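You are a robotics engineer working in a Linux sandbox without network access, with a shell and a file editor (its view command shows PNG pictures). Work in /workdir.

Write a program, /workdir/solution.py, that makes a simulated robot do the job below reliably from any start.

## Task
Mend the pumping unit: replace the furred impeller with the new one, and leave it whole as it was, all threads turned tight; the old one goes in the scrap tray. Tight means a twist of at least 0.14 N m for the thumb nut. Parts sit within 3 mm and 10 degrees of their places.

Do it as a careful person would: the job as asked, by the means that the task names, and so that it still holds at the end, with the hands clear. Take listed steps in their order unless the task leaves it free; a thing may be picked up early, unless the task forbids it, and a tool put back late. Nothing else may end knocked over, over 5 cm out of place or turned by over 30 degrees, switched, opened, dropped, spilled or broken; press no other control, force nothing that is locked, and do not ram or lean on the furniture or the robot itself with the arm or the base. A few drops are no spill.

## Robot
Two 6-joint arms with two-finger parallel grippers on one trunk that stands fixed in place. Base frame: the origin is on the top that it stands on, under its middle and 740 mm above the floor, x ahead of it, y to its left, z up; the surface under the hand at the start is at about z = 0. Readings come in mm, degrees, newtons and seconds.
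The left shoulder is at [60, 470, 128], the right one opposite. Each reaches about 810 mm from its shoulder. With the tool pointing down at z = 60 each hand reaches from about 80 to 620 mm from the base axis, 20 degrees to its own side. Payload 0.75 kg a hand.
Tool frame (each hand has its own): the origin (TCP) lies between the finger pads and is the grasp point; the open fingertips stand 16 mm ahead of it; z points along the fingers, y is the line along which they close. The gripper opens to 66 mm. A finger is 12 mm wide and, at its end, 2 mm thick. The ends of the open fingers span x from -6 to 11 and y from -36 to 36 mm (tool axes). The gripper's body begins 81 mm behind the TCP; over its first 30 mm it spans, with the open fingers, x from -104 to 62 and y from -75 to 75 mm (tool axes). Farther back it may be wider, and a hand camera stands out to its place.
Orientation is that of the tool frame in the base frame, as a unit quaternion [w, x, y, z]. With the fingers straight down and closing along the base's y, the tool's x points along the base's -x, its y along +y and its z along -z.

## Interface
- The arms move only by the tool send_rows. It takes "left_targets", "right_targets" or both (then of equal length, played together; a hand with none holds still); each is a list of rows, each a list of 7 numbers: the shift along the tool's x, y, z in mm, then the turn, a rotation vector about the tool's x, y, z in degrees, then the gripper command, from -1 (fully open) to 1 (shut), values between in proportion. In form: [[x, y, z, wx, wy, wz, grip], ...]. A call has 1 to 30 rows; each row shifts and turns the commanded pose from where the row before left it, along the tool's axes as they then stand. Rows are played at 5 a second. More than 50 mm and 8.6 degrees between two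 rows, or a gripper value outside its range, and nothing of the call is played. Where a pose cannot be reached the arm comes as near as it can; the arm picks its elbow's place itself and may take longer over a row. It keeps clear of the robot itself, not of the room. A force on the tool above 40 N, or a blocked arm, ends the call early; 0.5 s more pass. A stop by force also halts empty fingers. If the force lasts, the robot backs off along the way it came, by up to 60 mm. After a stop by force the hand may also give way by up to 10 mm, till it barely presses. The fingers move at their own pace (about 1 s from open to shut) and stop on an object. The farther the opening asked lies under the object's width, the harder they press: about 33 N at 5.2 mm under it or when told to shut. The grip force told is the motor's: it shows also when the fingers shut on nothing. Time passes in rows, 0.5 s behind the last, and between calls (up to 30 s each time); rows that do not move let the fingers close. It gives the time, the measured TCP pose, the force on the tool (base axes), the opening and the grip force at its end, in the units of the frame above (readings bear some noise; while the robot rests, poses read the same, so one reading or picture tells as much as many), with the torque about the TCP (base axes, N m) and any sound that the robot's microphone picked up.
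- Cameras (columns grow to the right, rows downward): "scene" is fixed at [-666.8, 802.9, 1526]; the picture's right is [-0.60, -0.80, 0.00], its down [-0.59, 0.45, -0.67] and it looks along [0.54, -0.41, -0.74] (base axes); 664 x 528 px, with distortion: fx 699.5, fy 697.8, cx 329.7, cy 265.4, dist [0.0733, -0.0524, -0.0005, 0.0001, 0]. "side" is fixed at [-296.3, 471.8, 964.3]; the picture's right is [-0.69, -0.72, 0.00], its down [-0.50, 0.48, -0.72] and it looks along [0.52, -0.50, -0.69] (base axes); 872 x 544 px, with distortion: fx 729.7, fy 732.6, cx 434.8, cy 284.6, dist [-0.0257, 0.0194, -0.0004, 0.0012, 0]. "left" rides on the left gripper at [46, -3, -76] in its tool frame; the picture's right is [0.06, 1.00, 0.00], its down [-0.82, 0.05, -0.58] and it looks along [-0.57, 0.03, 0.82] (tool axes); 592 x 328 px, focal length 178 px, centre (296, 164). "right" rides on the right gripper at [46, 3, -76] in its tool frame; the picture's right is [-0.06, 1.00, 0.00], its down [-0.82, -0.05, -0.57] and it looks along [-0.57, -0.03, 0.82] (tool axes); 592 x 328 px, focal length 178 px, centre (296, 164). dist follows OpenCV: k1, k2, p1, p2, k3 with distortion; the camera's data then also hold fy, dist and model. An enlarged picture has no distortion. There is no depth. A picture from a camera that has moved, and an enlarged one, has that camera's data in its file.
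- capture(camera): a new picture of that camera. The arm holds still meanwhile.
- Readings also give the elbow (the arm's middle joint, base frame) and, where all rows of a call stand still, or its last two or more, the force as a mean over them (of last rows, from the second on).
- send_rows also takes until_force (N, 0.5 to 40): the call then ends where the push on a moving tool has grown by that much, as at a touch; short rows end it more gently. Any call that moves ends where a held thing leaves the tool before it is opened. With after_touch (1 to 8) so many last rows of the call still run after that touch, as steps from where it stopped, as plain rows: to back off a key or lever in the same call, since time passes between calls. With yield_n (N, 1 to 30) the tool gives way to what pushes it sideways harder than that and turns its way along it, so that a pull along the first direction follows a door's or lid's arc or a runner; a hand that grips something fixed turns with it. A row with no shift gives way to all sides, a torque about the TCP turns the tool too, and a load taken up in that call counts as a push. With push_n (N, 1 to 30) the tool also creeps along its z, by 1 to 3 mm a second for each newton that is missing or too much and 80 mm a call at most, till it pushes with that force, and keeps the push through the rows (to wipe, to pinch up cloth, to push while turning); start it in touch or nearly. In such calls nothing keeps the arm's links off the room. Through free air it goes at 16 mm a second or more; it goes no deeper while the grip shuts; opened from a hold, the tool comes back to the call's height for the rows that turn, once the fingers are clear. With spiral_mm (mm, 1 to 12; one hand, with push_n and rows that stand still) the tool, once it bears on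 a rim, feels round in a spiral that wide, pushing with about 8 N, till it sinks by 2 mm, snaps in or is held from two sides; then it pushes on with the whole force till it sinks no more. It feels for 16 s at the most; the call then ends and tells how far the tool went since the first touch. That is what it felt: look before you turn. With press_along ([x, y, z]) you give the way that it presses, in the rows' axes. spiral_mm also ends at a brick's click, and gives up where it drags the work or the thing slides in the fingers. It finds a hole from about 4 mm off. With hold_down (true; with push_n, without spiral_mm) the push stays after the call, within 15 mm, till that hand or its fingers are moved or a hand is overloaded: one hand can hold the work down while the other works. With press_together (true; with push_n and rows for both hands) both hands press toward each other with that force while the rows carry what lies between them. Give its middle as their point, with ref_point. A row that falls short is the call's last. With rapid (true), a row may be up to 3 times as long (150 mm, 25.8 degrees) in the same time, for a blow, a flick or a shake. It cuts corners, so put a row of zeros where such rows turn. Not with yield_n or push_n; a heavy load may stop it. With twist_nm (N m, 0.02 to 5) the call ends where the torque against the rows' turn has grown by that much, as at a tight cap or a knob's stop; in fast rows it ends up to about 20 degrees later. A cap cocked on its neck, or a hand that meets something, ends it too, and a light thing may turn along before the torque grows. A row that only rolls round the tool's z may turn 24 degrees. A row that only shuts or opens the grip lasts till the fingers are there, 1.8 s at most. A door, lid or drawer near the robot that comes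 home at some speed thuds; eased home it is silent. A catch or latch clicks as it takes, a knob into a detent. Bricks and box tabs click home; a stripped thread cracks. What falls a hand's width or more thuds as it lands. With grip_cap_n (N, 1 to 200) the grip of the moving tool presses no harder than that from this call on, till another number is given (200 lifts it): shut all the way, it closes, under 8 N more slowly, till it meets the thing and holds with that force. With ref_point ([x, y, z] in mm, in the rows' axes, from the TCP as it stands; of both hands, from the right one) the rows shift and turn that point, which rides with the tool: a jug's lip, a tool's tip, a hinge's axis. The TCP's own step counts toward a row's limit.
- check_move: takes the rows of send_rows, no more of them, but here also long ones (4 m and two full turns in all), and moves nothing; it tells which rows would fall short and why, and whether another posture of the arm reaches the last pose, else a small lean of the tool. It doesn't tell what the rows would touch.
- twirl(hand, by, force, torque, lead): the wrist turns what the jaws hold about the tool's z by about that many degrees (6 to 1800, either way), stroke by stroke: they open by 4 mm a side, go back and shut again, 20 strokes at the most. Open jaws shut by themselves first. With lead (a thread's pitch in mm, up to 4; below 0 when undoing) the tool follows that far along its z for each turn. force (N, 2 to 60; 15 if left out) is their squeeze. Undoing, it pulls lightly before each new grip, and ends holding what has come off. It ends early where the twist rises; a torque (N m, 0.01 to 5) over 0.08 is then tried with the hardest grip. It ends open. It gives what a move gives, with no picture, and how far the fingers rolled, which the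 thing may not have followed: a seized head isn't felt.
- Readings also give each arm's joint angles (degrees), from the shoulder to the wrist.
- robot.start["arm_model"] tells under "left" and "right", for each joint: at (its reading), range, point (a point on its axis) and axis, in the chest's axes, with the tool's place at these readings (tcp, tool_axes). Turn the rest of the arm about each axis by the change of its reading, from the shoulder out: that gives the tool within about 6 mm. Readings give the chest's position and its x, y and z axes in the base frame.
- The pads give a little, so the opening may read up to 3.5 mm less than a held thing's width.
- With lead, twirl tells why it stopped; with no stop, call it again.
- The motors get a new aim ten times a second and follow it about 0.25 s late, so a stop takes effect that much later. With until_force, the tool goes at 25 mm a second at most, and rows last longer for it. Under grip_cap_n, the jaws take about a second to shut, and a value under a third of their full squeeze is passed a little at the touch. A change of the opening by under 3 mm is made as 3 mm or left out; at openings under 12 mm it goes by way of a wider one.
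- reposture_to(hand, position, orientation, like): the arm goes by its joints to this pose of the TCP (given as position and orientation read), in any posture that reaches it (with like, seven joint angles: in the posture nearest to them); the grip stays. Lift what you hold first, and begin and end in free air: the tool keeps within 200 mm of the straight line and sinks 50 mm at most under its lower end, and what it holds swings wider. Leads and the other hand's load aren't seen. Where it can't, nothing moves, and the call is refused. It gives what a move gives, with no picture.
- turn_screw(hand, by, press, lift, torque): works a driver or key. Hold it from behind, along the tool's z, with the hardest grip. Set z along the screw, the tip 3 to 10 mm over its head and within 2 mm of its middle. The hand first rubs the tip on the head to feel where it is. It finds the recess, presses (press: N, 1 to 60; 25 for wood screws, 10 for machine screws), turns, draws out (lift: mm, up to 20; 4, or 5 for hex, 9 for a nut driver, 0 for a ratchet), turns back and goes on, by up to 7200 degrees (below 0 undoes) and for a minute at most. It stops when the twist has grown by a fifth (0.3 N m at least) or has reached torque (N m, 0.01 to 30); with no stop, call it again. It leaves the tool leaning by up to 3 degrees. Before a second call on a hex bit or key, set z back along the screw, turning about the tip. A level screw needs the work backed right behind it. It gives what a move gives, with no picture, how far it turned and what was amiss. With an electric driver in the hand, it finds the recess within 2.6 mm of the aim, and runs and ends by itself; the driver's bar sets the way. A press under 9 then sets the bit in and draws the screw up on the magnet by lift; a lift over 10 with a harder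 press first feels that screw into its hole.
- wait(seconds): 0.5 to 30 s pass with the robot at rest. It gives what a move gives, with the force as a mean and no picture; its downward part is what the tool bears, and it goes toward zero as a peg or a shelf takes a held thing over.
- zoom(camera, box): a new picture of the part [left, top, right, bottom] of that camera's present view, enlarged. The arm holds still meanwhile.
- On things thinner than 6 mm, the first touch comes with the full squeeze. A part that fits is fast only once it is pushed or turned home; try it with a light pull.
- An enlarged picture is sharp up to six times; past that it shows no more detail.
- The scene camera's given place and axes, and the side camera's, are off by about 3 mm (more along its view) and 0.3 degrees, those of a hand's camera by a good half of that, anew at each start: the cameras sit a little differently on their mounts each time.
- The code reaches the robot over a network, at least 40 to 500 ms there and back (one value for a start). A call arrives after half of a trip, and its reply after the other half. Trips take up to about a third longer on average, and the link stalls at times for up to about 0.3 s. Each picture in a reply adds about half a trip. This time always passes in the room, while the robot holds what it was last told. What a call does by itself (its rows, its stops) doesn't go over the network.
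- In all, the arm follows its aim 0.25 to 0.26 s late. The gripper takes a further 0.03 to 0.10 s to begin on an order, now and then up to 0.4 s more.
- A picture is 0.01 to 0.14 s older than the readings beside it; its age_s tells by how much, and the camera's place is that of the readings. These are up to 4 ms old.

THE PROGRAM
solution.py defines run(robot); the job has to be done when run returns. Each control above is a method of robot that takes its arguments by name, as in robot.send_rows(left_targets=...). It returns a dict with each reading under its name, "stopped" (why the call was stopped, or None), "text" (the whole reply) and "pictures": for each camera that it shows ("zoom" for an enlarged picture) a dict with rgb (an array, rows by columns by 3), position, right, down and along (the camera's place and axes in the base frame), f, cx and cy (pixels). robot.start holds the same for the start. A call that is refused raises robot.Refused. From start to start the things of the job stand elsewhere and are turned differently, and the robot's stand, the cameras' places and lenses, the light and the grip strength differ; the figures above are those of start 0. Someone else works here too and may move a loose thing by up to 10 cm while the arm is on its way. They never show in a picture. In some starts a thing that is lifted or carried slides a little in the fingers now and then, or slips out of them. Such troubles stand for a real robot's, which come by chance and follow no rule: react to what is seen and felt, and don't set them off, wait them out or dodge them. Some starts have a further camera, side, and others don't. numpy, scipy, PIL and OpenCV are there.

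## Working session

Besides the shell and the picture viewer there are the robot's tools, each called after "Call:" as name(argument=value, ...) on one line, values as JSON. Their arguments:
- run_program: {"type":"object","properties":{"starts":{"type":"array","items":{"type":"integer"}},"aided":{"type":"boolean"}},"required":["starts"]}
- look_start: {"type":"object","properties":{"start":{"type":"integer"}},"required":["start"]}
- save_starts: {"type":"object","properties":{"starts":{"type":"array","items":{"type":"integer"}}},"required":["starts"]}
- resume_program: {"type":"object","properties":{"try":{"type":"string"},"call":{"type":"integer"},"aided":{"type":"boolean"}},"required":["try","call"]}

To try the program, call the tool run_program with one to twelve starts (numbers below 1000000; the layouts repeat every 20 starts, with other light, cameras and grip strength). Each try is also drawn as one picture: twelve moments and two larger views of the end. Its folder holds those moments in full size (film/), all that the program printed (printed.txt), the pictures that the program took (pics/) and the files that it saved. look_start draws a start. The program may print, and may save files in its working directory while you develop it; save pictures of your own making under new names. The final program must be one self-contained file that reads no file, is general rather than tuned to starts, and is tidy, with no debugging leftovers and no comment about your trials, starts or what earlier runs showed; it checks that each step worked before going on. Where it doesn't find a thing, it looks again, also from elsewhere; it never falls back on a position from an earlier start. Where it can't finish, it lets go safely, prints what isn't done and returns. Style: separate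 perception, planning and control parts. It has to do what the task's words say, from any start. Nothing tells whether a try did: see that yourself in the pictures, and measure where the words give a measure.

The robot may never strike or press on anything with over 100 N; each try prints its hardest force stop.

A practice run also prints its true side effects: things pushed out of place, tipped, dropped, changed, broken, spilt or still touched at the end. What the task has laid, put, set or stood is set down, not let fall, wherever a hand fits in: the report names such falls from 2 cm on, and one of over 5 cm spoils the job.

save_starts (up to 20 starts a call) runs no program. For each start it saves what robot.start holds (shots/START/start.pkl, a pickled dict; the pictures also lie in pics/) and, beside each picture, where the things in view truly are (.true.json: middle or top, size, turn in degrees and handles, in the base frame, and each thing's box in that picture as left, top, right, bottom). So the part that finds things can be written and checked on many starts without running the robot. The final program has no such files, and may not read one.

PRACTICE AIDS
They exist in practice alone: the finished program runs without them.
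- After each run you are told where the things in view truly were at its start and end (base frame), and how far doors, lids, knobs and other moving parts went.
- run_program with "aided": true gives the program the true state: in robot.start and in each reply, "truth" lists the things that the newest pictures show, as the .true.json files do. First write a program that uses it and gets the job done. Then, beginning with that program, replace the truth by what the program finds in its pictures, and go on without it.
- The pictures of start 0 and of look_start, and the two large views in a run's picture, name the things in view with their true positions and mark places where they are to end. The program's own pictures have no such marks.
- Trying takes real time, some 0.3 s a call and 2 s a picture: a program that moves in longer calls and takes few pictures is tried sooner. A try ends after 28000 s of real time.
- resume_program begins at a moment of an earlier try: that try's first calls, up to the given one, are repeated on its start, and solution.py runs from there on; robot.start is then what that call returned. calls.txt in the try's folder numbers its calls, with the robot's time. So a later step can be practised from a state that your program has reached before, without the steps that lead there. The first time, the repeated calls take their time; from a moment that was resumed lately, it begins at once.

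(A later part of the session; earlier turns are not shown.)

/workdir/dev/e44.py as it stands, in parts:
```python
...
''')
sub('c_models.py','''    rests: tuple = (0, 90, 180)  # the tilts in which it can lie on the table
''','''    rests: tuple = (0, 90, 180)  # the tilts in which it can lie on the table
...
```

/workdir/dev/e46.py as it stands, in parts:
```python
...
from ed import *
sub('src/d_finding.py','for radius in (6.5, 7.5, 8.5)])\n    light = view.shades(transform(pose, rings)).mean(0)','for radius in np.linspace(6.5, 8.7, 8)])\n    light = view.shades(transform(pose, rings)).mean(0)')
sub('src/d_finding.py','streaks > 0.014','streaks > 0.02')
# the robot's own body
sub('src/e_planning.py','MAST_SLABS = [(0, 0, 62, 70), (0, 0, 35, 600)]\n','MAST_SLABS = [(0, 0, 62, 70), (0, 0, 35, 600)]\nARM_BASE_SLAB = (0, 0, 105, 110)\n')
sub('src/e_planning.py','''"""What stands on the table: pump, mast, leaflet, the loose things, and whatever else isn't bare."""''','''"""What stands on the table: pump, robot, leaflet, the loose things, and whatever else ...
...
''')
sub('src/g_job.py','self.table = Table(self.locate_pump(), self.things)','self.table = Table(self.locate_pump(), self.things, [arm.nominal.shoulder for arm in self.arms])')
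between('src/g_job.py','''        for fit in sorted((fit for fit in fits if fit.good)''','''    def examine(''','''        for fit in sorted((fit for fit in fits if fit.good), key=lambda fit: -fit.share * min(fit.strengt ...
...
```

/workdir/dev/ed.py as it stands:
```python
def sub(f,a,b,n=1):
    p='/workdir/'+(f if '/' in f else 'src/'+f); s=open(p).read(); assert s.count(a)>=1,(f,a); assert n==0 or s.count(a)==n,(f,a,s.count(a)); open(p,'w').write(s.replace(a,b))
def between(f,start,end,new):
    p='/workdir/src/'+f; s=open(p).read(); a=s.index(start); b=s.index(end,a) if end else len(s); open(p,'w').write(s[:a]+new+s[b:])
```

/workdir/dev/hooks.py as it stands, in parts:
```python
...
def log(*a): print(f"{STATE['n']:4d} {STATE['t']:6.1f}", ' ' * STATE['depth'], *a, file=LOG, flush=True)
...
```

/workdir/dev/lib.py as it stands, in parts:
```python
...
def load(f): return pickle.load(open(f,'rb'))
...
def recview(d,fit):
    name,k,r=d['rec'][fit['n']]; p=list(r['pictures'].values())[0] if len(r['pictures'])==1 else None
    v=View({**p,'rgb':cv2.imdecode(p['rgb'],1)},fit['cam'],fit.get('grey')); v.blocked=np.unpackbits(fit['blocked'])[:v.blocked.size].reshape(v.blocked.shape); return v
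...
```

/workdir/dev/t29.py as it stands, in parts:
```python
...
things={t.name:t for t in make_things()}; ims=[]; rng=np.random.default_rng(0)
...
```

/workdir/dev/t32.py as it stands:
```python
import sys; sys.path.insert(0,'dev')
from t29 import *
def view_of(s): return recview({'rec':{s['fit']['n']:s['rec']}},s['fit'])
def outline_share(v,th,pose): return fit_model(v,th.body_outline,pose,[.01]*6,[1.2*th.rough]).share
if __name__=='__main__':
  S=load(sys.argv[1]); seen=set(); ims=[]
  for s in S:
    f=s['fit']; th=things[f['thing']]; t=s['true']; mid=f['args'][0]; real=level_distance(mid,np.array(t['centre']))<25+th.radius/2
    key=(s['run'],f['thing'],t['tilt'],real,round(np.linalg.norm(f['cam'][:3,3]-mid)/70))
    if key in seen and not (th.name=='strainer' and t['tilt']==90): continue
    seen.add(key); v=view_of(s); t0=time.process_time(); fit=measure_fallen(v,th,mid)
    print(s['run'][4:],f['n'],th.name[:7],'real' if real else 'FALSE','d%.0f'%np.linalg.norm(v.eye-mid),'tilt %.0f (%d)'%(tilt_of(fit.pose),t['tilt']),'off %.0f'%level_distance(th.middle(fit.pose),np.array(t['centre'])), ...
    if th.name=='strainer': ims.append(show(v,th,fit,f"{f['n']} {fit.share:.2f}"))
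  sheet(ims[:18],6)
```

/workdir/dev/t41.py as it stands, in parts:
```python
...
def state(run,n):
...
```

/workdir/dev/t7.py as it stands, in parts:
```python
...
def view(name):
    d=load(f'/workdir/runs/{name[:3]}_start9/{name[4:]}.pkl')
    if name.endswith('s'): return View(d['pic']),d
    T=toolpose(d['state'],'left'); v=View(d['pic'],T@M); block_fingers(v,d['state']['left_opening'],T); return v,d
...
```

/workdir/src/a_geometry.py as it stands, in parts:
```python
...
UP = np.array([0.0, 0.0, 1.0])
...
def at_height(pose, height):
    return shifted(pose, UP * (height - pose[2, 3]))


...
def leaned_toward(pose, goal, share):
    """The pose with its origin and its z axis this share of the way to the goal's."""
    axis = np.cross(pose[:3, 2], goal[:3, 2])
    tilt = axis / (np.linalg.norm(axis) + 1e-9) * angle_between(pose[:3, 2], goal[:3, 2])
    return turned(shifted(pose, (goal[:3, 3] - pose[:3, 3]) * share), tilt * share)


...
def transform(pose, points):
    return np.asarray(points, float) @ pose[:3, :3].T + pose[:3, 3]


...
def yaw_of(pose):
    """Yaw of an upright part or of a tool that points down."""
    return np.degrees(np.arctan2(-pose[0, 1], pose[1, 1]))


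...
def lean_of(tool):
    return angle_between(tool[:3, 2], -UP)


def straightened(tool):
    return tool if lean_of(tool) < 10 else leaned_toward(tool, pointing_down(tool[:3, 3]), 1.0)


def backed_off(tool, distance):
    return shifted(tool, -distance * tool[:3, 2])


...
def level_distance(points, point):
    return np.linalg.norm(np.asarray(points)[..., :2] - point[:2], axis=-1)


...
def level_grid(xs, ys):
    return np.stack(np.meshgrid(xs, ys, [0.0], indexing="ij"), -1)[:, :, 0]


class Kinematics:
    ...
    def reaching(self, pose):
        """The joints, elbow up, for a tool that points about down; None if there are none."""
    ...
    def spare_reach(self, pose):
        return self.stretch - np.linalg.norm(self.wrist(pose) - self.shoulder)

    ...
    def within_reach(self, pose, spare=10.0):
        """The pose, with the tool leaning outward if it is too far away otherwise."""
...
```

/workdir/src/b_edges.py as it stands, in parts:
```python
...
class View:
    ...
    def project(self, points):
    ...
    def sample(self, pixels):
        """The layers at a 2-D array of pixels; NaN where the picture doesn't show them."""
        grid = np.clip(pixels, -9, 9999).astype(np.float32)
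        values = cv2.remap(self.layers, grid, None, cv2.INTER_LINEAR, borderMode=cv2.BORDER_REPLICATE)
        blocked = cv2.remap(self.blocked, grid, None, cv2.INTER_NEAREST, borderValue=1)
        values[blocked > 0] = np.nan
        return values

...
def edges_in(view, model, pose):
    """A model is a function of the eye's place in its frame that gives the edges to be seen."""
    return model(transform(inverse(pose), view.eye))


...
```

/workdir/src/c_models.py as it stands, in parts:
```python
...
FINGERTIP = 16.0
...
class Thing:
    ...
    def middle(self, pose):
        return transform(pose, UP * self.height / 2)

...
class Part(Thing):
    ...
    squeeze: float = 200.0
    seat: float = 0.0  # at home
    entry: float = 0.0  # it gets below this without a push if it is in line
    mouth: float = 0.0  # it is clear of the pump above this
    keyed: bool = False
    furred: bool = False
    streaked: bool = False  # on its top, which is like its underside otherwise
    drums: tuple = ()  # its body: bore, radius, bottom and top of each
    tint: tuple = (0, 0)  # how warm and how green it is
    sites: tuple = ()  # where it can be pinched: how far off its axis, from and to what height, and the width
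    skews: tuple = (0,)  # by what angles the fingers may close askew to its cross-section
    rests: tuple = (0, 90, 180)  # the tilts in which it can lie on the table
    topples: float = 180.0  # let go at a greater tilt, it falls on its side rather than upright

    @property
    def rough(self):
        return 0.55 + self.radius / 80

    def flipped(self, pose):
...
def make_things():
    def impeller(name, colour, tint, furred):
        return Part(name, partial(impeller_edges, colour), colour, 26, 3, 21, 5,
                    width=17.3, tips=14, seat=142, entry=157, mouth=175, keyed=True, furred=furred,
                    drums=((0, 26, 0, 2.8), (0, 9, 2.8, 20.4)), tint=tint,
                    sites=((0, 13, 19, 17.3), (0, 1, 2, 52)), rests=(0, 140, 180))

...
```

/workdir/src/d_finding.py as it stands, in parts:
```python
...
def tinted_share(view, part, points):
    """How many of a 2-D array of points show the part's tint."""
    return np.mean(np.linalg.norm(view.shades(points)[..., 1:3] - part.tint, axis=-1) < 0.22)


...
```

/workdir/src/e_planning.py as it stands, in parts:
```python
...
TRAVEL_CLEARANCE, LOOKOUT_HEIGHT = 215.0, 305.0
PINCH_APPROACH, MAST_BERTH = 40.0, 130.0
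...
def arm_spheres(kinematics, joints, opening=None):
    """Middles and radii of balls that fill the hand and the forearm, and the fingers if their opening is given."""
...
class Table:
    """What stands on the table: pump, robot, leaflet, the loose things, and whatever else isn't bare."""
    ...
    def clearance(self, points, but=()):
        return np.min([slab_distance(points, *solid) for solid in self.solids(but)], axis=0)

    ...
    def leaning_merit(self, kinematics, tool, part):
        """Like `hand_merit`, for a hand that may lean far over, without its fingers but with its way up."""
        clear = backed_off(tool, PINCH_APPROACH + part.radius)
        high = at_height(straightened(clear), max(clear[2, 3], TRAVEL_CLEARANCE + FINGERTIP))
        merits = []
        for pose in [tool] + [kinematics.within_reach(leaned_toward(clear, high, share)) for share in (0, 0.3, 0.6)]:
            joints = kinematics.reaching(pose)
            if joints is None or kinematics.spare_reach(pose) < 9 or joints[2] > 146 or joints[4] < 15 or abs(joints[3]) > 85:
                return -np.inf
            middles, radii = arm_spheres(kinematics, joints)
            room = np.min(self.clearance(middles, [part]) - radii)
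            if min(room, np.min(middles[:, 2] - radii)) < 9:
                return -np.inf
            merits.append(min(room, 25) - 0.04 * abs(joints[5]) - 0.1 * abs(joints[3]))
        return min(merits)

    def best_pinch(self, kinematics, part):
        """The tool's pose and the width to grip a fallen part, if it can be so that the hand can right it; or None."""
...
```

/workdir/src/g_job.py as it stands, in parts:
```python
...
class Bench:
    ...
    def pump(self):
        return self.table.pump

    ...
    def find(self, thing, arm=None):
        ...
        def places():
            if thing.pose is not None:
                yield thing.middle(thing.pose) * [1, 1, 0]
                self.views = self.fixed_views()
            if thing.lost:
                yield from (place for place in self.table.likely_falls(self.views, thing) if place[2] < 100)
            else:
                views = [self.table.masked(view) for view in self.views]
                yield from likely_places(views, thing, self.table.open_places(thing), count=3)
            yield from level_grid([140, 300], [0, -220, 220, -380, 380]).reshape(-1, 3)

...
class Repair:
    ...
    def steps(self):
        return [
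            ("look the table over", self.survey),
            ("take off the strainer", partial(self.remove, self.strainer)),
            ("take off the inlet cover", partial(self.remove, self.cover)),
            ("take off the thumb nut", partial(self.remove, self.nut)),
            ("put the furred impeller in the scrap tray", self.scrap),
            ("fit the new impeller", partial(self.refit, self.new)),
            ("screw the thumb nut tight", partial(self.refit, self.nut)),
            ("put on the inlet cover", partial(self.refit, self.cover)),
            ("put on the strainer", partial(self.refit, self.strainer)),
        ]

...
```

View /workdir/pics/m.png

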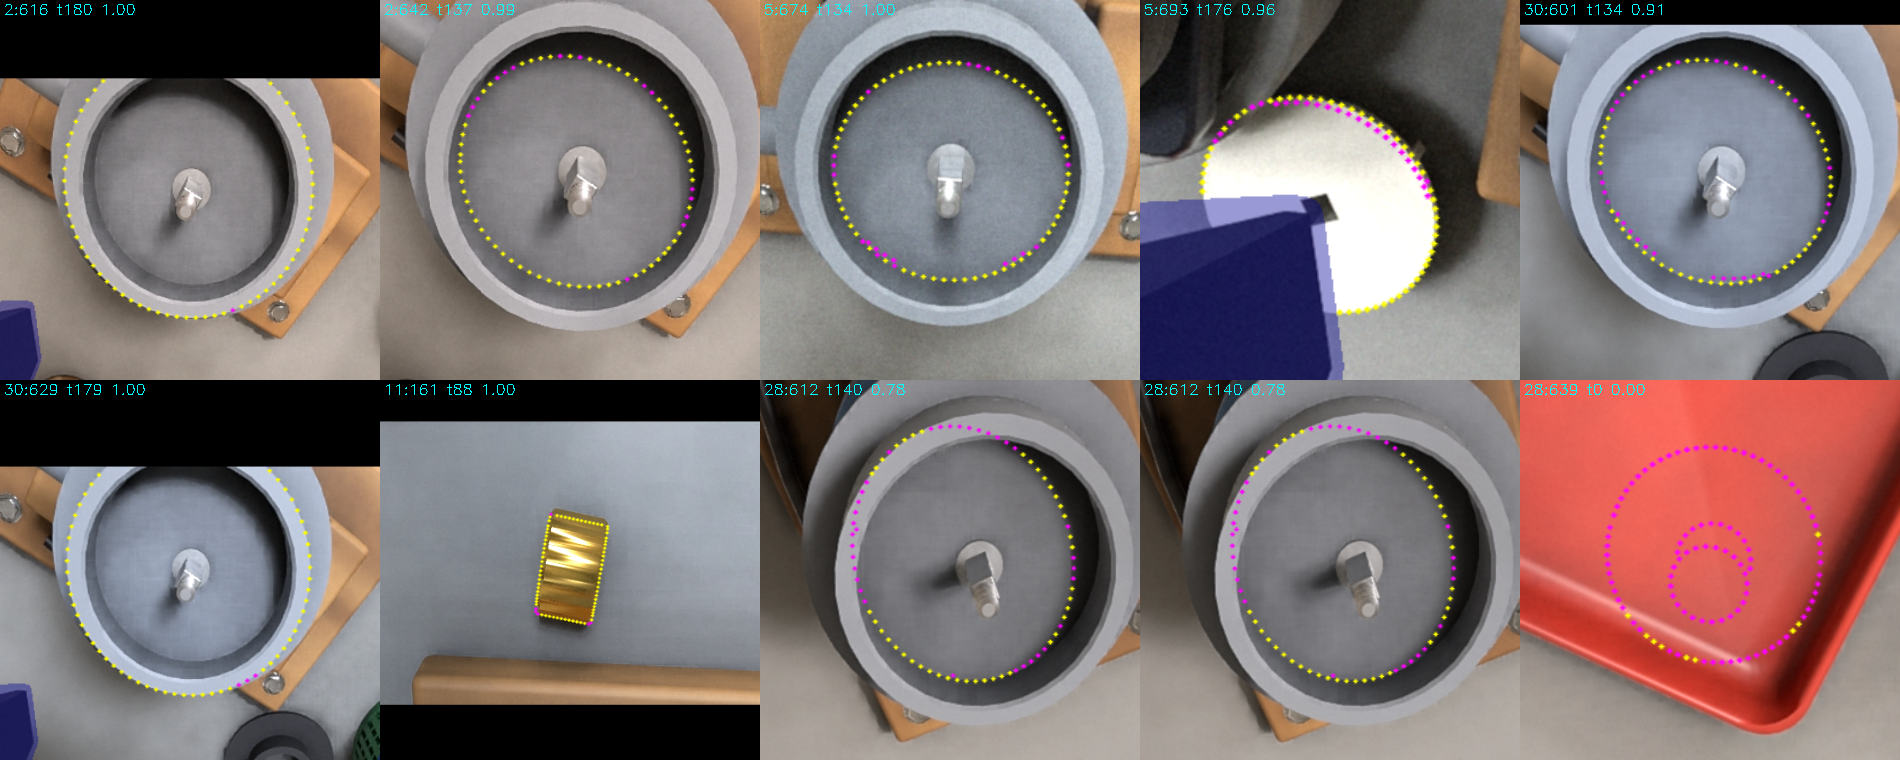

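```bash
cd /workdir; cat > dev/t47.py <<'E'
import sys; sys.path.insert(0,'dev')
from t32 import *
for fn in sorted(glob.glob('runs/04[0-6]*/rec.pkl')):
    d=load(fn)
    for f in d['fits']:
        if f['thing']!='new impeller' or f['fn']!='measure_fallen' or f['share']<.7 or d['rec'][f['n']] is None: continue
        t=f['truth'].get('new impeller'); part=things['new impeller']
        if not t or 'centre' not in t: continue
        real=level_distance(part.middle(f['pose']),np.array(t['centre']))<35; v=recview(d,f)
        inside = 0.75 * edges_in(v, part.body_outline, f['pose']).points + 0.25 * UP * part.height / 2
        l=v.sample(v.project(transform(f['pose'],inside[None])))[...,0]; L=v.layers[...,0]
        print('real ' if real else 'FALSE',fn[5:-8],f['n'],'t',t['tilt'],'%.2f'%f['share'],'ratio to median %.2f'%(np.nanmedian(l)/np.median(L)),'to p90 %.2f'%(np.nanmedian(l)/np.percentile(L,90)))
E
python3 dev/t47.py | sort | awk '{print}' | cut -c1-90 | head -60
```

```text
FALSE 042_start5 521 t 135 0.73 ratio to median 0.85 to p90 0.58
FALSE 044_start4 809 t 180 0.80 ratio to median 1.02 to p90 0.76
FALSE 044_start4 840 t 135 1.00 ratio to median 0.88 to p90 0.74
FALSE 044_start4 855 t 135 0.73 ratio to median 1.17 to p90 0.89
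FALSE 044_start4 885 t 135 0.97 ratio to median 0.88 to p90 0.74
FALSE 044_start4 915 t 0 0.97 ratio to median 0.89 to p90 0.75
FALSE 045_start28 579 t 180 0.78 ratio to median 0.88 to p90 0.69
FALSE 045_start28 599 t 180 0.78 ratio to median 0.90 to p90 0.69
FALSE 045_start28 600 t 180 0.75 ratio to median 0.96 to p90 0.75
FALSE 046_start2 608 t 0 0.79 ratio to median 0.99 to p90 0.82
FALSE 046_start2 612 t 0 0.73 ratio to median 0.95 to p90 0.77
FALSE 046_start2 614 t 0 0.70 ratio to median 0.79 to p90 0.56
FALSE 046_start2 616 t 0 1.00 ratio to median 0.68 to p90 0.55
FALSE 046_start2 635 t 0 0.73 ratio to median 0.95 to p90 0.80
FALSE 046_start2 638 t 0 0.71 ratio to median 0.96 to p90 0.77
FALSE 046_start2 640 t 0 0.76 ratio to median 0.95 to p90 0.68
FALSE 046_start2 642 t 0 0.99 ratio to median 0.95 to p90 0.76
FALSE 046_start28 612 t 135 0.78 ratio to median 0.85 to p90 0.67
FALSE 046_start28 648 t 135 0.74 ratio to median 0.81 to p90 0.70
FALSE 046_start28 687 t 135 0.76 ratio to median 0.85 to p90 0.68
FALSE 046_start28 713 t 135 0.71 ratio to median 0.97 to p90 0.81
FALSE 046_start30 592 t 0 0.97 ratio to median 1.01 to p90 0.78
FALSE 046_start30 597 t 0 0.72 ratio to median 1.02 to p90 0.80
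FALSE 046_start30 599 t 0 0.75 ratio to median 1.01 to p90 0.71
FALSE 046_start30 601 t 0 0.91 ratio to median 1.02 to p90 0.80
FALSE 046_start30 619 t 0 0.76 ratio to median 1.00 to p90 0.81
FALSE 046_start30 625 t 0 0.75 ratio to median 1.00 to p90 0.78
FALSE 046_start30 629 t 0 1.00 ratio to median 0.67 to p90 0.54
FALSE 046_start5 668 t 180 0.78 ratio to median 0.99 to p90 0.74
FALSE 046_start5 672 t 180 0.76 ratio to median 1.07 to p90 0.68
FALSE 046_start5 674 t 180 1.00 ratio to median 0.95 to p90 0.76
FALSE 046_start5 691 t 180 0.76 ratio to median 1.01 to p90 0.75
real  042_start1 603 t 180 0.97 ratio to median 1.60 to p90 1.52
real  042_start1 629 t 135 0.96 ratio to median 1.76 to p90 1.01
real  042_start1 632 t 135 0.98 ratio to median 1.70 to p90 1.36
real  042_start1 658 t 0 0.95 ratio to median 1.31 to p90 1.24
real  042_start1 661 t 0 0.96 ratio to median 1.31 to p90 1.21
real  042_start5 530 t 135 0.99 ratio to median 1.32 to p90 1.26
real  042_start5 533 t 135 0.97 ratio to median 1.31 to p90 1.03
real  042_start5 558 t 0 0.94 ratio to median 1.34 to p90 1.20
real  042_start5 563 t 0 0.96 ratio to median 1.30 to p90 1.09
real  044_start4 810 t 180 1.00 ratio to median 1.91 to p90 1.01
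real  044_start4 813 t 180 1.00 ratio to median 2.33 to p90 1.03
real  044_start4 841 t 135 0.99 ratio to median 1.58 to p90 0.99
real  044_start4 845 t 135 0.89 ratio to median 1.73 to p90 1.17
real  044_start4 856 t 135 0.96 ratio to median 1.60 to p90 0.94
real  044_start4 861 t 135 0.88 ratio to median 1.69 to p90 1.15
real  044_start4 886 t 135 0.93 ratio to median 1.44 to p90 0.85
real  044_start4 891 t 135 0.98 ratio to median 1.48 to p90 1.10
real  044_start4 916 t 0 0.98 ratio to median 1.37 to p90 1.29
real  044_start4 921 t 0 0.99 ratio to median 1.36 to p90 1.23
real  045_start6 552 t 180 1.00 ratio to median 1.73 to p90 1.01
real  045_start6 556 t 180 1.00 ratio to median 1.87 to p90 1.01
real  045_start6 584 t 135 0.98 ratio to median 1.51 to p90 1.40
real  045_start6 588 t 135 0.99 ratio to median 1.63 to p90 1.35
real  045_start6 618 t 0 0.96 ratio to median 1.40 to p90 1.28
real  045_start6 621 t 0 0.92 ratio to median 1.46 to p90 1.24
real  046_start30 593 t 0 0.82 ratio to median 1.35 to p90 1.24
real  046_start30 621 t 0 0.79 ratio to median 1.38 to p90 1.26
real  046_start5 670 t 180 0.92 ratio to median 2.61 to p90 1.32
```

```bash
cd /workdir; cat > dev/e47.py <<'E'
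import sys; sys.path.insert(0,'dev')
from ed import *
sub('d_finding.py','''    """How many of a 2-D array of points show the part's tint."""
    return np.mean(np.linalg.norm(view.shades(points)[..., 1:3] - part.tint, axis=-1) < 0.22)''','''    """How many of a 2-D array of points show the part's tint and brightness."""
    shades, least = view.shades(points), np.log(part.glow * np.median(view.layers[..., 0]) + 10)
    return np.mean((np.linalg.norm(shades[..., 1:3] - part.tint, axis=-1) < 0.22) & (shades[..., 0] >= least))''')
sub('c_models.py','''    tint: tuple = (0, 0)  # how warm and how green it is
''','''    tint: tuple = (0, 0)  # how warm and how green it is
    glow: float = 0.0  # it is at least this many times as bright as what lies round it
''')
sub('c_models.py','tint=tint,\n','tint=tint, glow=0.0 if furred else 1.18,\n')
sub('g_job.py','level_grid([140, 300], [0,','level_grid([140, 300, 440], [0,')
E
python3 dev/e47.py; cat > dev/t48.py <<'E'
import sys; sys.path.insert(0,'dev')
from t41 import *
import collections
run,n=sys.argv[1].split(':'); T,K,part=state(run,int(n)); print(part.middle(part.pose),part.pose[:3,2],T.pump[:3,3],[(t.name,t.place) for t in T.things if t.lies_about])
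def why(self,kinematics,tool,part):
    clear = backed_off(tool, PINCH_APPROACH + part.radius); high = at_height(straightened(clear), max(clear[2, 3], TRAVEL_CLEARANCE + FINGERTIP)); rooms=[]
    for i,pose in enumerate([tool] + [kinematics.within_reach(leaned_toward(clear, high, share)) for share in (0, 0.3, 0.6)]):
        joints = kinematics.reaching(pose)
        if joints is None or kinematics.spare_reach(pose) < 9 or joints[2]>146 or joints[4] < 15 or abs(joints[3]) > 85: C['joints']+=1; return -np.inf
        middles, radii = arm_spheres(kinematics, joints); rooms.append(np.min(self.clearance(middles, [part]) - radii))
    R.append((min(rooms),np.round(rooms),round(lean_of(tool)),round(yaw_of(tool)))); return -np.inf
Table.leaning_merit=why
for k in K:
    C=collections.Counter(); R=[]; T.best_pinch(k,part); R.sort(key=lambda r:-r[0]); print(C,len(R),*R[:5],sep='\n')
E
python3 dev/t48.py 046_start11:161
```

```text
[105.14  52.62  10.8 ] [0.13 0.99 0.03] [192.82 109.67   0.  ] [('strainer', array([241.15, 288.72,   0.  ])), ('inlet cover', array([ 54.84, 139.16,   0.  ])), ('thumb nut', array([104.31,  46.18,  10.59])), ('new impeller', array([148.  , -60.27,  -0.  ])), ('scrap tray', array([ 196.7 , -190.48,   -0.  ]))]
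Counter({'joints': 76})
346
(np.float64(8.81984440401876), array([ 9., 23., 17., 13.]), 26, -97)
(np.float64(8.008398588579432), array([ 8., 13., 16., 18.]), 21, -123)
(np.float64(7.694263948927045), array([ 9., 11., 13.,  8.]), 35, -97)
(np.float64(5.973987899913169), array([ 6., 10., 12., 12.]), 2, -97)
(np.float64(3.5146743739615047), array([ 4., 10., 11., 20.]), 19, -97)
Counter({'joints': 94})
328
(np.float64(8.008398730432212), array([ 8., 13., 16., 18.]), 21, -123)
(np.float64(0.4778024237558043), array([0., 8., 5., 2.]), 22, 108)
(np.float64(0.12164333740301458), array([0., 3., 1., 0.]), 12, -122)
(np.float64(0.06219429321935621), array([3., 0., 4., 8.]), 12, 83)
(np.float64(-0.7180230944181716), array([-1., -0., -0., -0.]), 2, -122)
```

```bash
cd /workdir; python3 - <<'E'
import sys; sys.path.insert(0,'dev')
from ed import *
sub('e_planning.py','np.min(middles[:, 2] - radii)) < 9:','np.min(middles[:, 2] - radii)) < 7:')
E
cp -r src dev/src_047; dev/build.sh dev dev/x4.py
```

```text
2270 solution.py
```

Call:
run_program(starts=[0,1,4,9,12,13,15,16,18,19], aided=true)

```text
start 0: the program ran to its end; ended at 1106 s after 525 calls; force stops 1, the hardest at 40 N; side effects: none; picture: runs/047_start0/film.png
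truly, at the start (base frame, mm): new impeller middle [332.0, -177.0, 11.0], turned -7.0 degrees; inlet cover middle [250.0, 0.0, 166.0], turned -90.0 degrees; strainer middle [250.0, 0.0, 168.0], turned -90.0 degrees; scrap top [282.0, -312.0, 4.0], turned -79.0 degrees; leaflet middle [431.0, 332.0, 133.0], turned -85.0 degrees; scrap tray middle [282.0, -312.0, 13.0], turned -79.0 degrees
truly, at the end (base frame, mm): new impeller middle [250.0, 0.0, 153.0], turned 0.0 degrees; inlet cover middle [250.0, 0.0, 166.0], turned -75.0 degrees; strainer middle [250.0, 0.0, 168.0], turned -90.0 degrees; furred impeller middle [284.0, -310.0, 15.0], turned 75.0 degrees; scrap top [283.0, -312.0, 4.0], turned -79.0 degrees; leaflet middle [431.0, 332.0, 133.0], turned -85.0 degrees; scrap tray middle [283.0, -312.0, 13.0], turned -79.0 degrees
Trouble: the furred impeller slipped out of the fingers.
Trouble: the thumb nut slipped out of the fingers.
Trouble: the inlet cover slipped out of the fingers.
The pump is mended.
calls 525 sim 1105.6 real 1198 cpu 173

start 1: the program ran to its end; ended at 795 s after 403 calls; force stops 1, the hardest at 40 N; side effects: none; picture: runs/047_start1/film.png
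truly, at the start (base frame, mm): new impeller middle [271.0, 243.0, 11.0], turned -50.0 degrees; inlet cover middle [250.0, 100.0, 166.0], turned -90.0 degrees; strainer middle [250.0, 100.0, 168.0], turned -90.0 degrees; scrap top [175.0, -111.0, 4.0], turned -44.0 degrees; leaflet middle [495.0, 480.0, 133.0], turned -75.0 degrees
truly, at the end (base frame, mm): new impeller middle [250.0, 100.0, 153.0], turned -177.0 degrees; inlet cover middle [250.0, 100.0, 166.0], turned -72.0 degrees; strainer middle [250.0, 100.0, 168.0], turned -91.0 degrees; furred impeller middle [170.0, -111.0, 15.0], turned -75.0 degrees; scrap top [175.0, -111.0, 4.0], turned -44.0 degrees; leaflet middle [495.0, 480.0, 133.0], turned -75.0 degrees
Trouble: the inlet cover slipped out of the fingers.
The pump is mended.
calls 403 sim 795.1 real 871 cpu 83

start 4: the program ran to its end; ended at 806 s after 420 calls; force stops 0; side effects: none; picture: runs/047_start4/film.png
truly, at the start (base frame, mm): new impeller middle [258.0, -75.0, 11.0], turned -55.0 degrees; inlet cover middle [200.0, 100.0, 166.0], turned -90.0 degrees; strainer middle [200.0, 100.0, 168.0], turned -90.0 degrees; scrap top [281.0, -236.0, 4.0], turned -83.0 degrees; leaflet middle [404.0, 398.0, 133.0], turned -88.0 degrees; scrap tray middle [281.0, -236.0, 13.0], turned -83.0 degrees
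truly, at the end (base frame, mm): new impeller middle [200.0, 100.0, 153.0], turned -91.0 degrees; inlet cover middle [200.0, 100.0, 166.0], turned -88.0 degrees; strainer middle [200.0, 100.0, 168.0], turned -90.0 degrees; furred impeller middle [275.0, -240.0, 15.0], turned 2.0 degrees; scrap top [281.0, -236.0, 4.0], turned -83.0 degrees; leaflet middle [404.0, 398.0, 133.0], turned -88.0 degrees; scrap tray middle [281.0, -236.0, 13.0], turned -83.0 degrees
The pump is mended.
calls 420 sim 805.9 real 831 cpu 40

start 9: the program ran to its end; ended at 919 s after 433 calls; force stops 1, the hardest at 40 N; side effects: none; picture: runs/047_start9/film.png
truly, at the start (base frame, mm): new impeller middle [187.0, -16.0, 11.0], turned -19.0 degrees; inlet cover middle [300.0, 100.0, 166.0], turned -90.0 degrees; strainer middle [300.0, 100.0, 168.0], turned -90.0 degrees; scrap top [322.0, -190.0, 4.0], turned -61.0 degrees; leaflet middle [489.0, 454.0, 133.0], turned -95.0 degrees; scrap tray middle [322.0, -190.0, 13.0], turned -61.0 degrees
truly, at the end (base frame, mm): new impeller middle [300.0, 100.0, 153.0], turned 89.0 degrees; thumb nut middle [300.0, 100.0, 170.0], turned 56.0 degrees; inlet cover middle [300.0, 100.0, 166.0], turned -89.0 degrees; strainer middle [300.0, 100.0, 168.0], turned -90.0 degrees; furred impeller middle [317.0, -186.0, 15.0], turned -90.0 degrees; scrap top [322.0, -190.0, 4.0], turned -61.0 degrees; leaflet middle [489.0, 454.0, 133.0], turned -95.0 degrees; scrap tray middle [322.0, -190.0, 13.0], turned -61.0 degrees
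Trouble: the new impeller slipped out of the fingers.
Trouble: the fingers missed the new impeller.
Trouble: the thumb nut isn't where it was.
The pump is mended.
calls 433 sim 918.5 real 890 cpu 39

start 12: the program ran to its end; ended at 464 s after 258 calls; force stops 0; side effects: none; picture: runs/047_start12/film.png
truly, at the start (base frame, mm): new impeller middle [140.0, -221.0, 11.0], turned -125.0 degrees; inlet cover middle [150.0, 0.0, 166.0], turned -90.0 degrees; strainer middle [150.0, 0.0, 168.0], turned -90.0 degrees; scrap top [289.0, -251.0, 4.0], turned -94.0 degrees; leaflet middle [424.0, 301.0, 133.0], turned -89.0 degrees; scrap tray middle [289.0, -251.0, 13.0], turned -94.0 degrees
truly, at the end (base frame, mm): new impeller middle [151.0, 19.0, 166.0], turned 164.0 degrees; thumb nut middle [292.0, 3.0, 7.0], turned 115.0 degrees; inlet cover middle [295.0, -119.0, 12.0], turned -118.0 degrees; strainer middle [70.0, -167.0, 34.0], turned -150.0 degrees; furred impeller middle [284.0, -259.0, 15.0], turned -90.0 degrees; scrap top [289.0, -251.0, 4.0], turned -94.0 degrees; leaflet middle [424.0, 301.0, 133.0], turned -89.0 degrees; scrap tray middle [289.0, -251.0, 13.0], turned -94.0 degrees
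Trouble: the new impeller slipped out of the fingers.
Trouble: the arm was held up on its way.
Trouble: the arm was held up on its way.
Trouble: the arm was held up on its way.
Trouble: the arm was held up on its way.
Trouble: the arm was held up on its way.
Trouble: the arm was held up on its way.
Trouble: the arm was held up on its way.
Trouble: the arm was held up on its way.
Trouble: the arm was held up on its way.
Not done: fit the new impeller; screw the thumb nut tight; put on the inlet cover; put on the strainer.
calls 258 sim 463.8 real 481 cpu 38

start 13: the program ran to its end; ended at 878 s after 406 calls; force stops 1, the hardest at 40 N; side effects: none; picture: runs/047_start13/film.png
truly, at the start (base frame, mm): new impeller middle [345.0, -74.0, 11.0], turned 129.0 degrees; inlet cover middle [250.0, -50.0, 166.0], turned -90.0 degrees; strainer middle [250.0, -50.0, 168.0], turned -90.0 degrees; scrap top [164.0, -258.0, 4.0], turned -121.0 degrees; scrap tray middle [164.0, -258.0, 13.0], turned -121.0 degrees
truly, at the end (base frame, mm): new impeller middle [250.0, -50.0, 153.0], turned -176.0 degrees; inlet cover middle [250.0, -50.0, 166.0], turned -90.0 degrees; strainer middle [250.0, -50.0, 168.0], turned -86.0 degrees; furred impeller middle [162.0, -261.0, 15.0], turned -76.0 degrees; scrap top [164.0, -258.0, 4.0], turned -121.0 degrees; scrap tray middle [164.0, -258.0, 13.0], turned -121.0 degrees
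Trouble: the thumb nut slipped out of the fingers.
The pump is mended.
calls 406 sim 877.8 real 915 cpu 70

start 15: the program ran to its end; ended at 1232 s after 566 calls; force stops 0; side effects: none; picture: runs/047_start15/film.png
truly, at the start (base frame, mm): new impeller middle [143.0, -32.0, 11.0], turned -115.0 degrees; inlet cover middle [300.0, 100.0, 166.0], turned -90.0 degrees; strainer middle [300.0, 100.0, 168.0], turned -90.0 degrees; scrap top [225.0, -186.0, 4.0], turned -121.0 degrees; scrap tray middle [225.0, -186.0, 13.0], turned -121.0 degrees; leaflet middle [506.0, 315.0, 133.0], turned -81.0 degrees
truly, at the end (base frame, mm): new impeller middle [300.0, 100.0, 153.0], turned -91.0 degrees; thumb nut middle [300.0, 100.0, 170.0], turned -62.0 degrees; inlet cover middle [300.0, 100.0, 166.0], turned 76.0 degrees; strainer middle [300.0, 100.0, 168.0], turned -91.0 degrees; furred impeller middle [219.0, -186.0, 15.0], turned 90.0 degrees; scrap top [225.0, -185.0, 4.0], turned -121.0 degrees; leaflet middle [507.0, 315.0, 133.0], turned -81.0 degrees; scrap tray middle [225.0, -185.0, 13.0], turned -121.0 degrees
Trouble: the thumb nut slipped out of the fingers.
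Trouble: the thumb nut slipped out of the fingers.
Trouble: the inlet cover slipped out of the fingers.
Trouble: the fingers missed the inlet cover.
The pump is mended.
calls 566 sim 1232.1 real 1279 cpu 181

start 16: the program ran to its end; ended at 1248 s after 546 calls; force stops 1, the hardest at 40 N; side effects: none; picture: runs/047_start16/film.png
truly, at the start (base frame, mm): new impeller middle [216.0, -93.0, 11.0], turned -138.0 degrees; inlet cover middle [150.0, 50.0, 166.0], turned -90.0 degrees; strainer middle [150.0, 50.0, 168.0], turned -90.0 degrees; scrap top [79.0, -266.0, 4.0], turned -78.0 degrees; leaflet middle [456.0, 231.0, 133.0], turned -101.0 degrees; scrap tray middle [79.0, -266.0, 13.0], turned -78.0 degrees
truly, at the end (base frame, mm): new impeller middle [150.0, 50.0, 153.0], turned 93.0 degrees; thumb nut middle [150.0, 50.0, 170.0], turned 155.0 degrees; inlet cover middle [150.0, 50.0, 166.0], turned -90.0 degrees; strainer middle [150.0, 50.0, 168.0], turned -92.0 degrees; furred impeller middle [78.0, -271.0, 15.0], turned -16.0 degrees; scrap top [79.0, -266.0, 4.0], turned -78.0 degrees; leaflet middle [456.0, 231.0, 133.0], turned -100.0 degrees; scrap tray middle [79.0, -266.0, 13.0], turned -78.0 degrees
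Trouble: the strainer slipped out of the fingers.
Trouble: the thumb nut slipped out of the fingers.
The pump is mended.
calls 546 sim 1247.6 real 1263 cpu 154

start 18: the program ran to its end; ended at 2000 s after 787 calls; force stops 1, the hardest at 40 N; side effects: none; picture: runs/047_start18/film.png
truly, at the start (base frame, mm): new impeller middle [212.0, -176.0, 11.0], turned -13.0 degrees; inlet cover middle [250.0, 0.0, 166.0], turned -90.0 degrees; strainer middle [250.0, 0.0, 168.0], turned -90.0 degrees; scrap top [304.0, -290.0, 4.0], turned -96.0 degrees; scrap tray middle [304.0, -290.0, 13.0], turned -96.0 degrees; leaflet middle [439.0, 155.0, 133.0], turned -89.0 degrees
truly, at the end (base frame, mm): new impeller middle [250.0, 0.0, 153.0], turned -91.0 degrees; thumb nut middle [250.0, 0.0, 170.0], turned 97.0 degrees; inlet cover middle [250.0, 0.0, 166.0], turned -90.0 degrees; strainer middle [250.0, 0.0, 168.0], turned -93.0 degrees; furred impeller middle [307.0, -282.0, 15.0], turned -105.0 degrees; scrap top [304.0, -290.0, 4.0], turned -96.0 degrees; scrap tray middle [304.0, -290.0, 13.0], turned -96.0 degrees
Trouble: the new impeller slipped out of the fingers.
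Trouble: the thumb nut slipped out of the fingers.
Trouble: the thumb nut slipped out of the fingers.
Trouble: the thumb nut slipped out of the fingers.
The pump is mended.
calls 787 sim 1999.4 real 2150 cpu 397

start 19: the program ran to its end; ended at 840 s after 401 calls; force stops 1, the hardest at 40 N; side effects: none; picture: runs/047_start19/film.png
truly, at the start (base frame, mm): new impeller middle [267.0, -39.0, 11.0], turned 128.0 degrees; inlet cover middle [200.0, 100.0, 166.0], turned -90.0 degrees; strainer middle [200.0, 100.0, 168.0], turned -90.0 degrees; scrap top [301.0, -166.0, 4.0], turned -88.0 degrees; scrap tray middle [301.0, -166.0, 13.0], turned -88.0 degrees
truly, at the end (base frame, mm): new impeller middle [200.0, 100.0, 153.0], turned 179.0 degrees; inlet cover middle [200.0, 100.0, 166.0], turned -90.0 degrees; strainer middle [200.0, 100.0, 168.0], turned -90.0 degrees; furred impeller middle [298.0, -167.0, 15.0], turned -59.0 degrees; scrap top [301.0, -166.0, 4.0], turned -88.0 degrees; leaflet middle [502.0, 441.0, 133.0], turned -71.0 degrees
Trouble: the furred impeller isn't where it was.
The pump is mended.
calls 401 sim 839.8 real 840 cpu 39
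```

```bash
cd /workdir; grep -n "DROPPED" runs/047_start12/log.txt; dev/L 047_start12 208 246 'raised' | sed 's/hand out of reach, approached as far as the arm can//' | head -70
```

```text
278: 215  401.6    DROPPED new impeller <141.5 4.8 188.5 y-90.1 t0.4> opening 0.0
 209 389.2 shut r 200 at <128.8 -211.7 30.4 y115.3 t179.7> F[1.3 2.8 2.4] tw -0.01 o 16.0 q6 -46 
 210 391.4 move r err [ 0.2 -1.3 -0.7 -0.2 0.1 -0.1] at <129.0 -213.0 59.7 y115.3 t179.5> F[ 0.1 0.7 -6.6] tw -0.00 o 16.0 q6 -46 
 210 391.4 enter new impeller
 211 394.1 move r err [ 0.4 -1.4 0.1 0.2 0.1 0.2] at <129.4 -214.3 245.0 y115.4 t179.7> F[ 0.8 0.6 -5. ] tw -0.01 o 16.0 q6 -47 
 212 397.1 move r err [-1.5 1. 1.5 0.4 -0.1 0.3] at <143.6 7.2 246.4 y60.5 t179.8> F[ -2.2 -14.1 -7.5] tw 0.01 o 16.0 q6 15 
 215 401.6 DROPPED new impeller <141.5 4.8 188.5 y-90.1 t0.4> opening 0.0
 216 402.4 clear_hands
 217 404.4 move r err [-0.5 -1.2 2.2 0.2 0.1 0.1] at <143.0 6.7 247.2 y60.2 t179.5> F[ -2.1 -11. -5. ] tw 0.01 o 0.0 q6 15 
 217 404.4 refit new impeller
 217 404.4 inspect new impeller
 218 404.4 * pump top off by [-0.1 -1.2 -0.3] y-0.6 t0.2> 0.84/180
 219 404.4 * measure_on_pump new impeller <143.4 3.1 142.0 y-90.1 t0.0> -> <143.5 3.3 149.4 y-90.1 t0.6> 0.22/19 TRUE [151.0, 19.0] z135.0 y164.0 t90
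 219 404.4 recover new impeller
 219 404.4 find new impeller
 219 404.4 look_for_fallen right new impeller [141.7 4.7 0. ]
 221 408.5 move r err [ 1.3 0.1 -1.1 -0.1 -0.1 -0.3] at <137.0 -24.6 303.9 y78.1 t179.9> F[ 0.2 -0.9 -5.2] tw -0.02 o 66.0 q6 -3 
 222 408.5 likely_falls 
 222 408.5 fixed_views
 224 408.5 likely_falls [172. -16. 147.8] [144. 16. 147.8] [ 460. -476. 3.] [ 440. -448. 3.] [ -80. -612. 3.]
 224 408.5 look_for_fallen right new impeller [ 460. -476. 3.]
 225 415.0 move r err [ 2.7 -1.7 -7.3 1.7 0.8 0.5] at <432.7 -476.9 297.7 y-0.9 t178.1> F[-9.1 0.7 -6.2] tw 0.01 o 66.0 q6 -4 
 226 415.0 likely_falls 
 226 415.0 look_for_fallen right new impeller [ 440. -448. 3.]
 227 417.1 move r err [ 0.9 -2.3 -1.1 0.1 0.4 -0.2] at <410.9 -451.6 303.9 y2.4 t179.6> F[10.9 -0.1 7.1] tw 0.03 o 66.0 q6 -3 
 228 417.1 likely_falls [ 320. -284. 3.]
 228 417.1 examine right new impeller <320.0 -284.0 -7.5 y-0.0 t0.0>
 229 417.1 * measure_fallen new impeller <320.0 -284.0 -7.5 y-0.0 t0.0> -> <320.0 -284.0 -7.5 y-0.0 t0.0> 0.00/0 TRUE [151.0, 19.0] z135.0 y164.0 t90
 229 417.1 look_for_fallen right new impeller [ -80. -612. 3.]
 231 425.2 move r err [-3.1 0.4 -4.5 1.1 -1.8 -0. ] at <-3.1 -617.2 300.5 y-130.6 t177.9> F[ 1.8 3.9 -4.5] tw 0.07 o 66.0 q6 19 
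 232 425.2 likely_falls [ -64. -536. 3.] [ -96. -532. 3.]
 232 425.2 examine right new impeller <-64.0 -536.0 -7.5 y-0.0 t0.0>
 233 425.2 * measure_fallen new impeller <-64.0 -536.0 -7.5 y-0.0 t0.0> -> <-64.0 -536.0 -7.5 y-0.0 t0.0> 0.00/0 TRUE [151.0, 19.0] z135.0 y164.0 t90
 233 425.2 examine right new impeller <-96.0 -532.0 -7.5 y-0.0 t0.0>
 234 425.2 * measure_fallen new impeller <-96.0 -532.0 -7.5 y-0.0 t0.0> -> <-96.0 -532.0 -7.5 y-0.0 t0.0> 0.00/0 TRUE [151.0, 19.0] z135.0 y164.0 t90
 234 425.2 look_for_fallen right new impeller [140. 0. 0.]
 235 435.6 !! right : row 12 (row 12: joint 1, 5 at its end (1 is at the shoulder); short by 4.0 mm
 236 436.7 clear_hands
 236 436.7 refit new impeller
 236 436.7 inspect new impeller
 236 436.7 hover right new impeller <144.2 6.9 172.0 y78.2 t180.0>
 238 439.0 !! right : row 2 (row 2: joint 1, 5 at its end (1 is at the shoulder); short by 5.0 mm a
 239 440.1 clear_hands
 239 440.1 refit new impeller
 239 440.1 inspect new impeller
 239 440.1 hover right new impeller <144.2 6.9 172.0 y78.2 t180.0>
 240 441.3 !! right : row 2 (row 2: joint 1, 5 at its end (1 is at the shoulder); short by 5.0 mm a
 241 442.4 clear_hands
 241 442.4 refit new impeller
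 241 442.4 inspect new impeller
 241 442.4 hover right new impeller <144.2 6.9 172.0 y78.2 t180.0>
 242 443.4 !! right : row 2 (row 2: joint 1, 5 at its end (1 is at the shoulder); short by 5.0 mm a
 243 444.5 withdraw
 243 444.5 clear_hands
 244 446.4 move r err [ 0.6 -0.1 0.1 -0. 0.3 -0.1] at <28.3 -465.2 305.1 y144.2 t179.4> F[ 2.9 -0.4 -8. ] tw 0.02 o 30.0 q6 37 
 245 447.3 !! right : row 1 (row 1: joint 1, 5 at its end (1 is at the shoulder); short by 12.0 mm 
 246 448.4 clear_hands
 246 448.4 withdraw
 246 448.4 clear_hands
```

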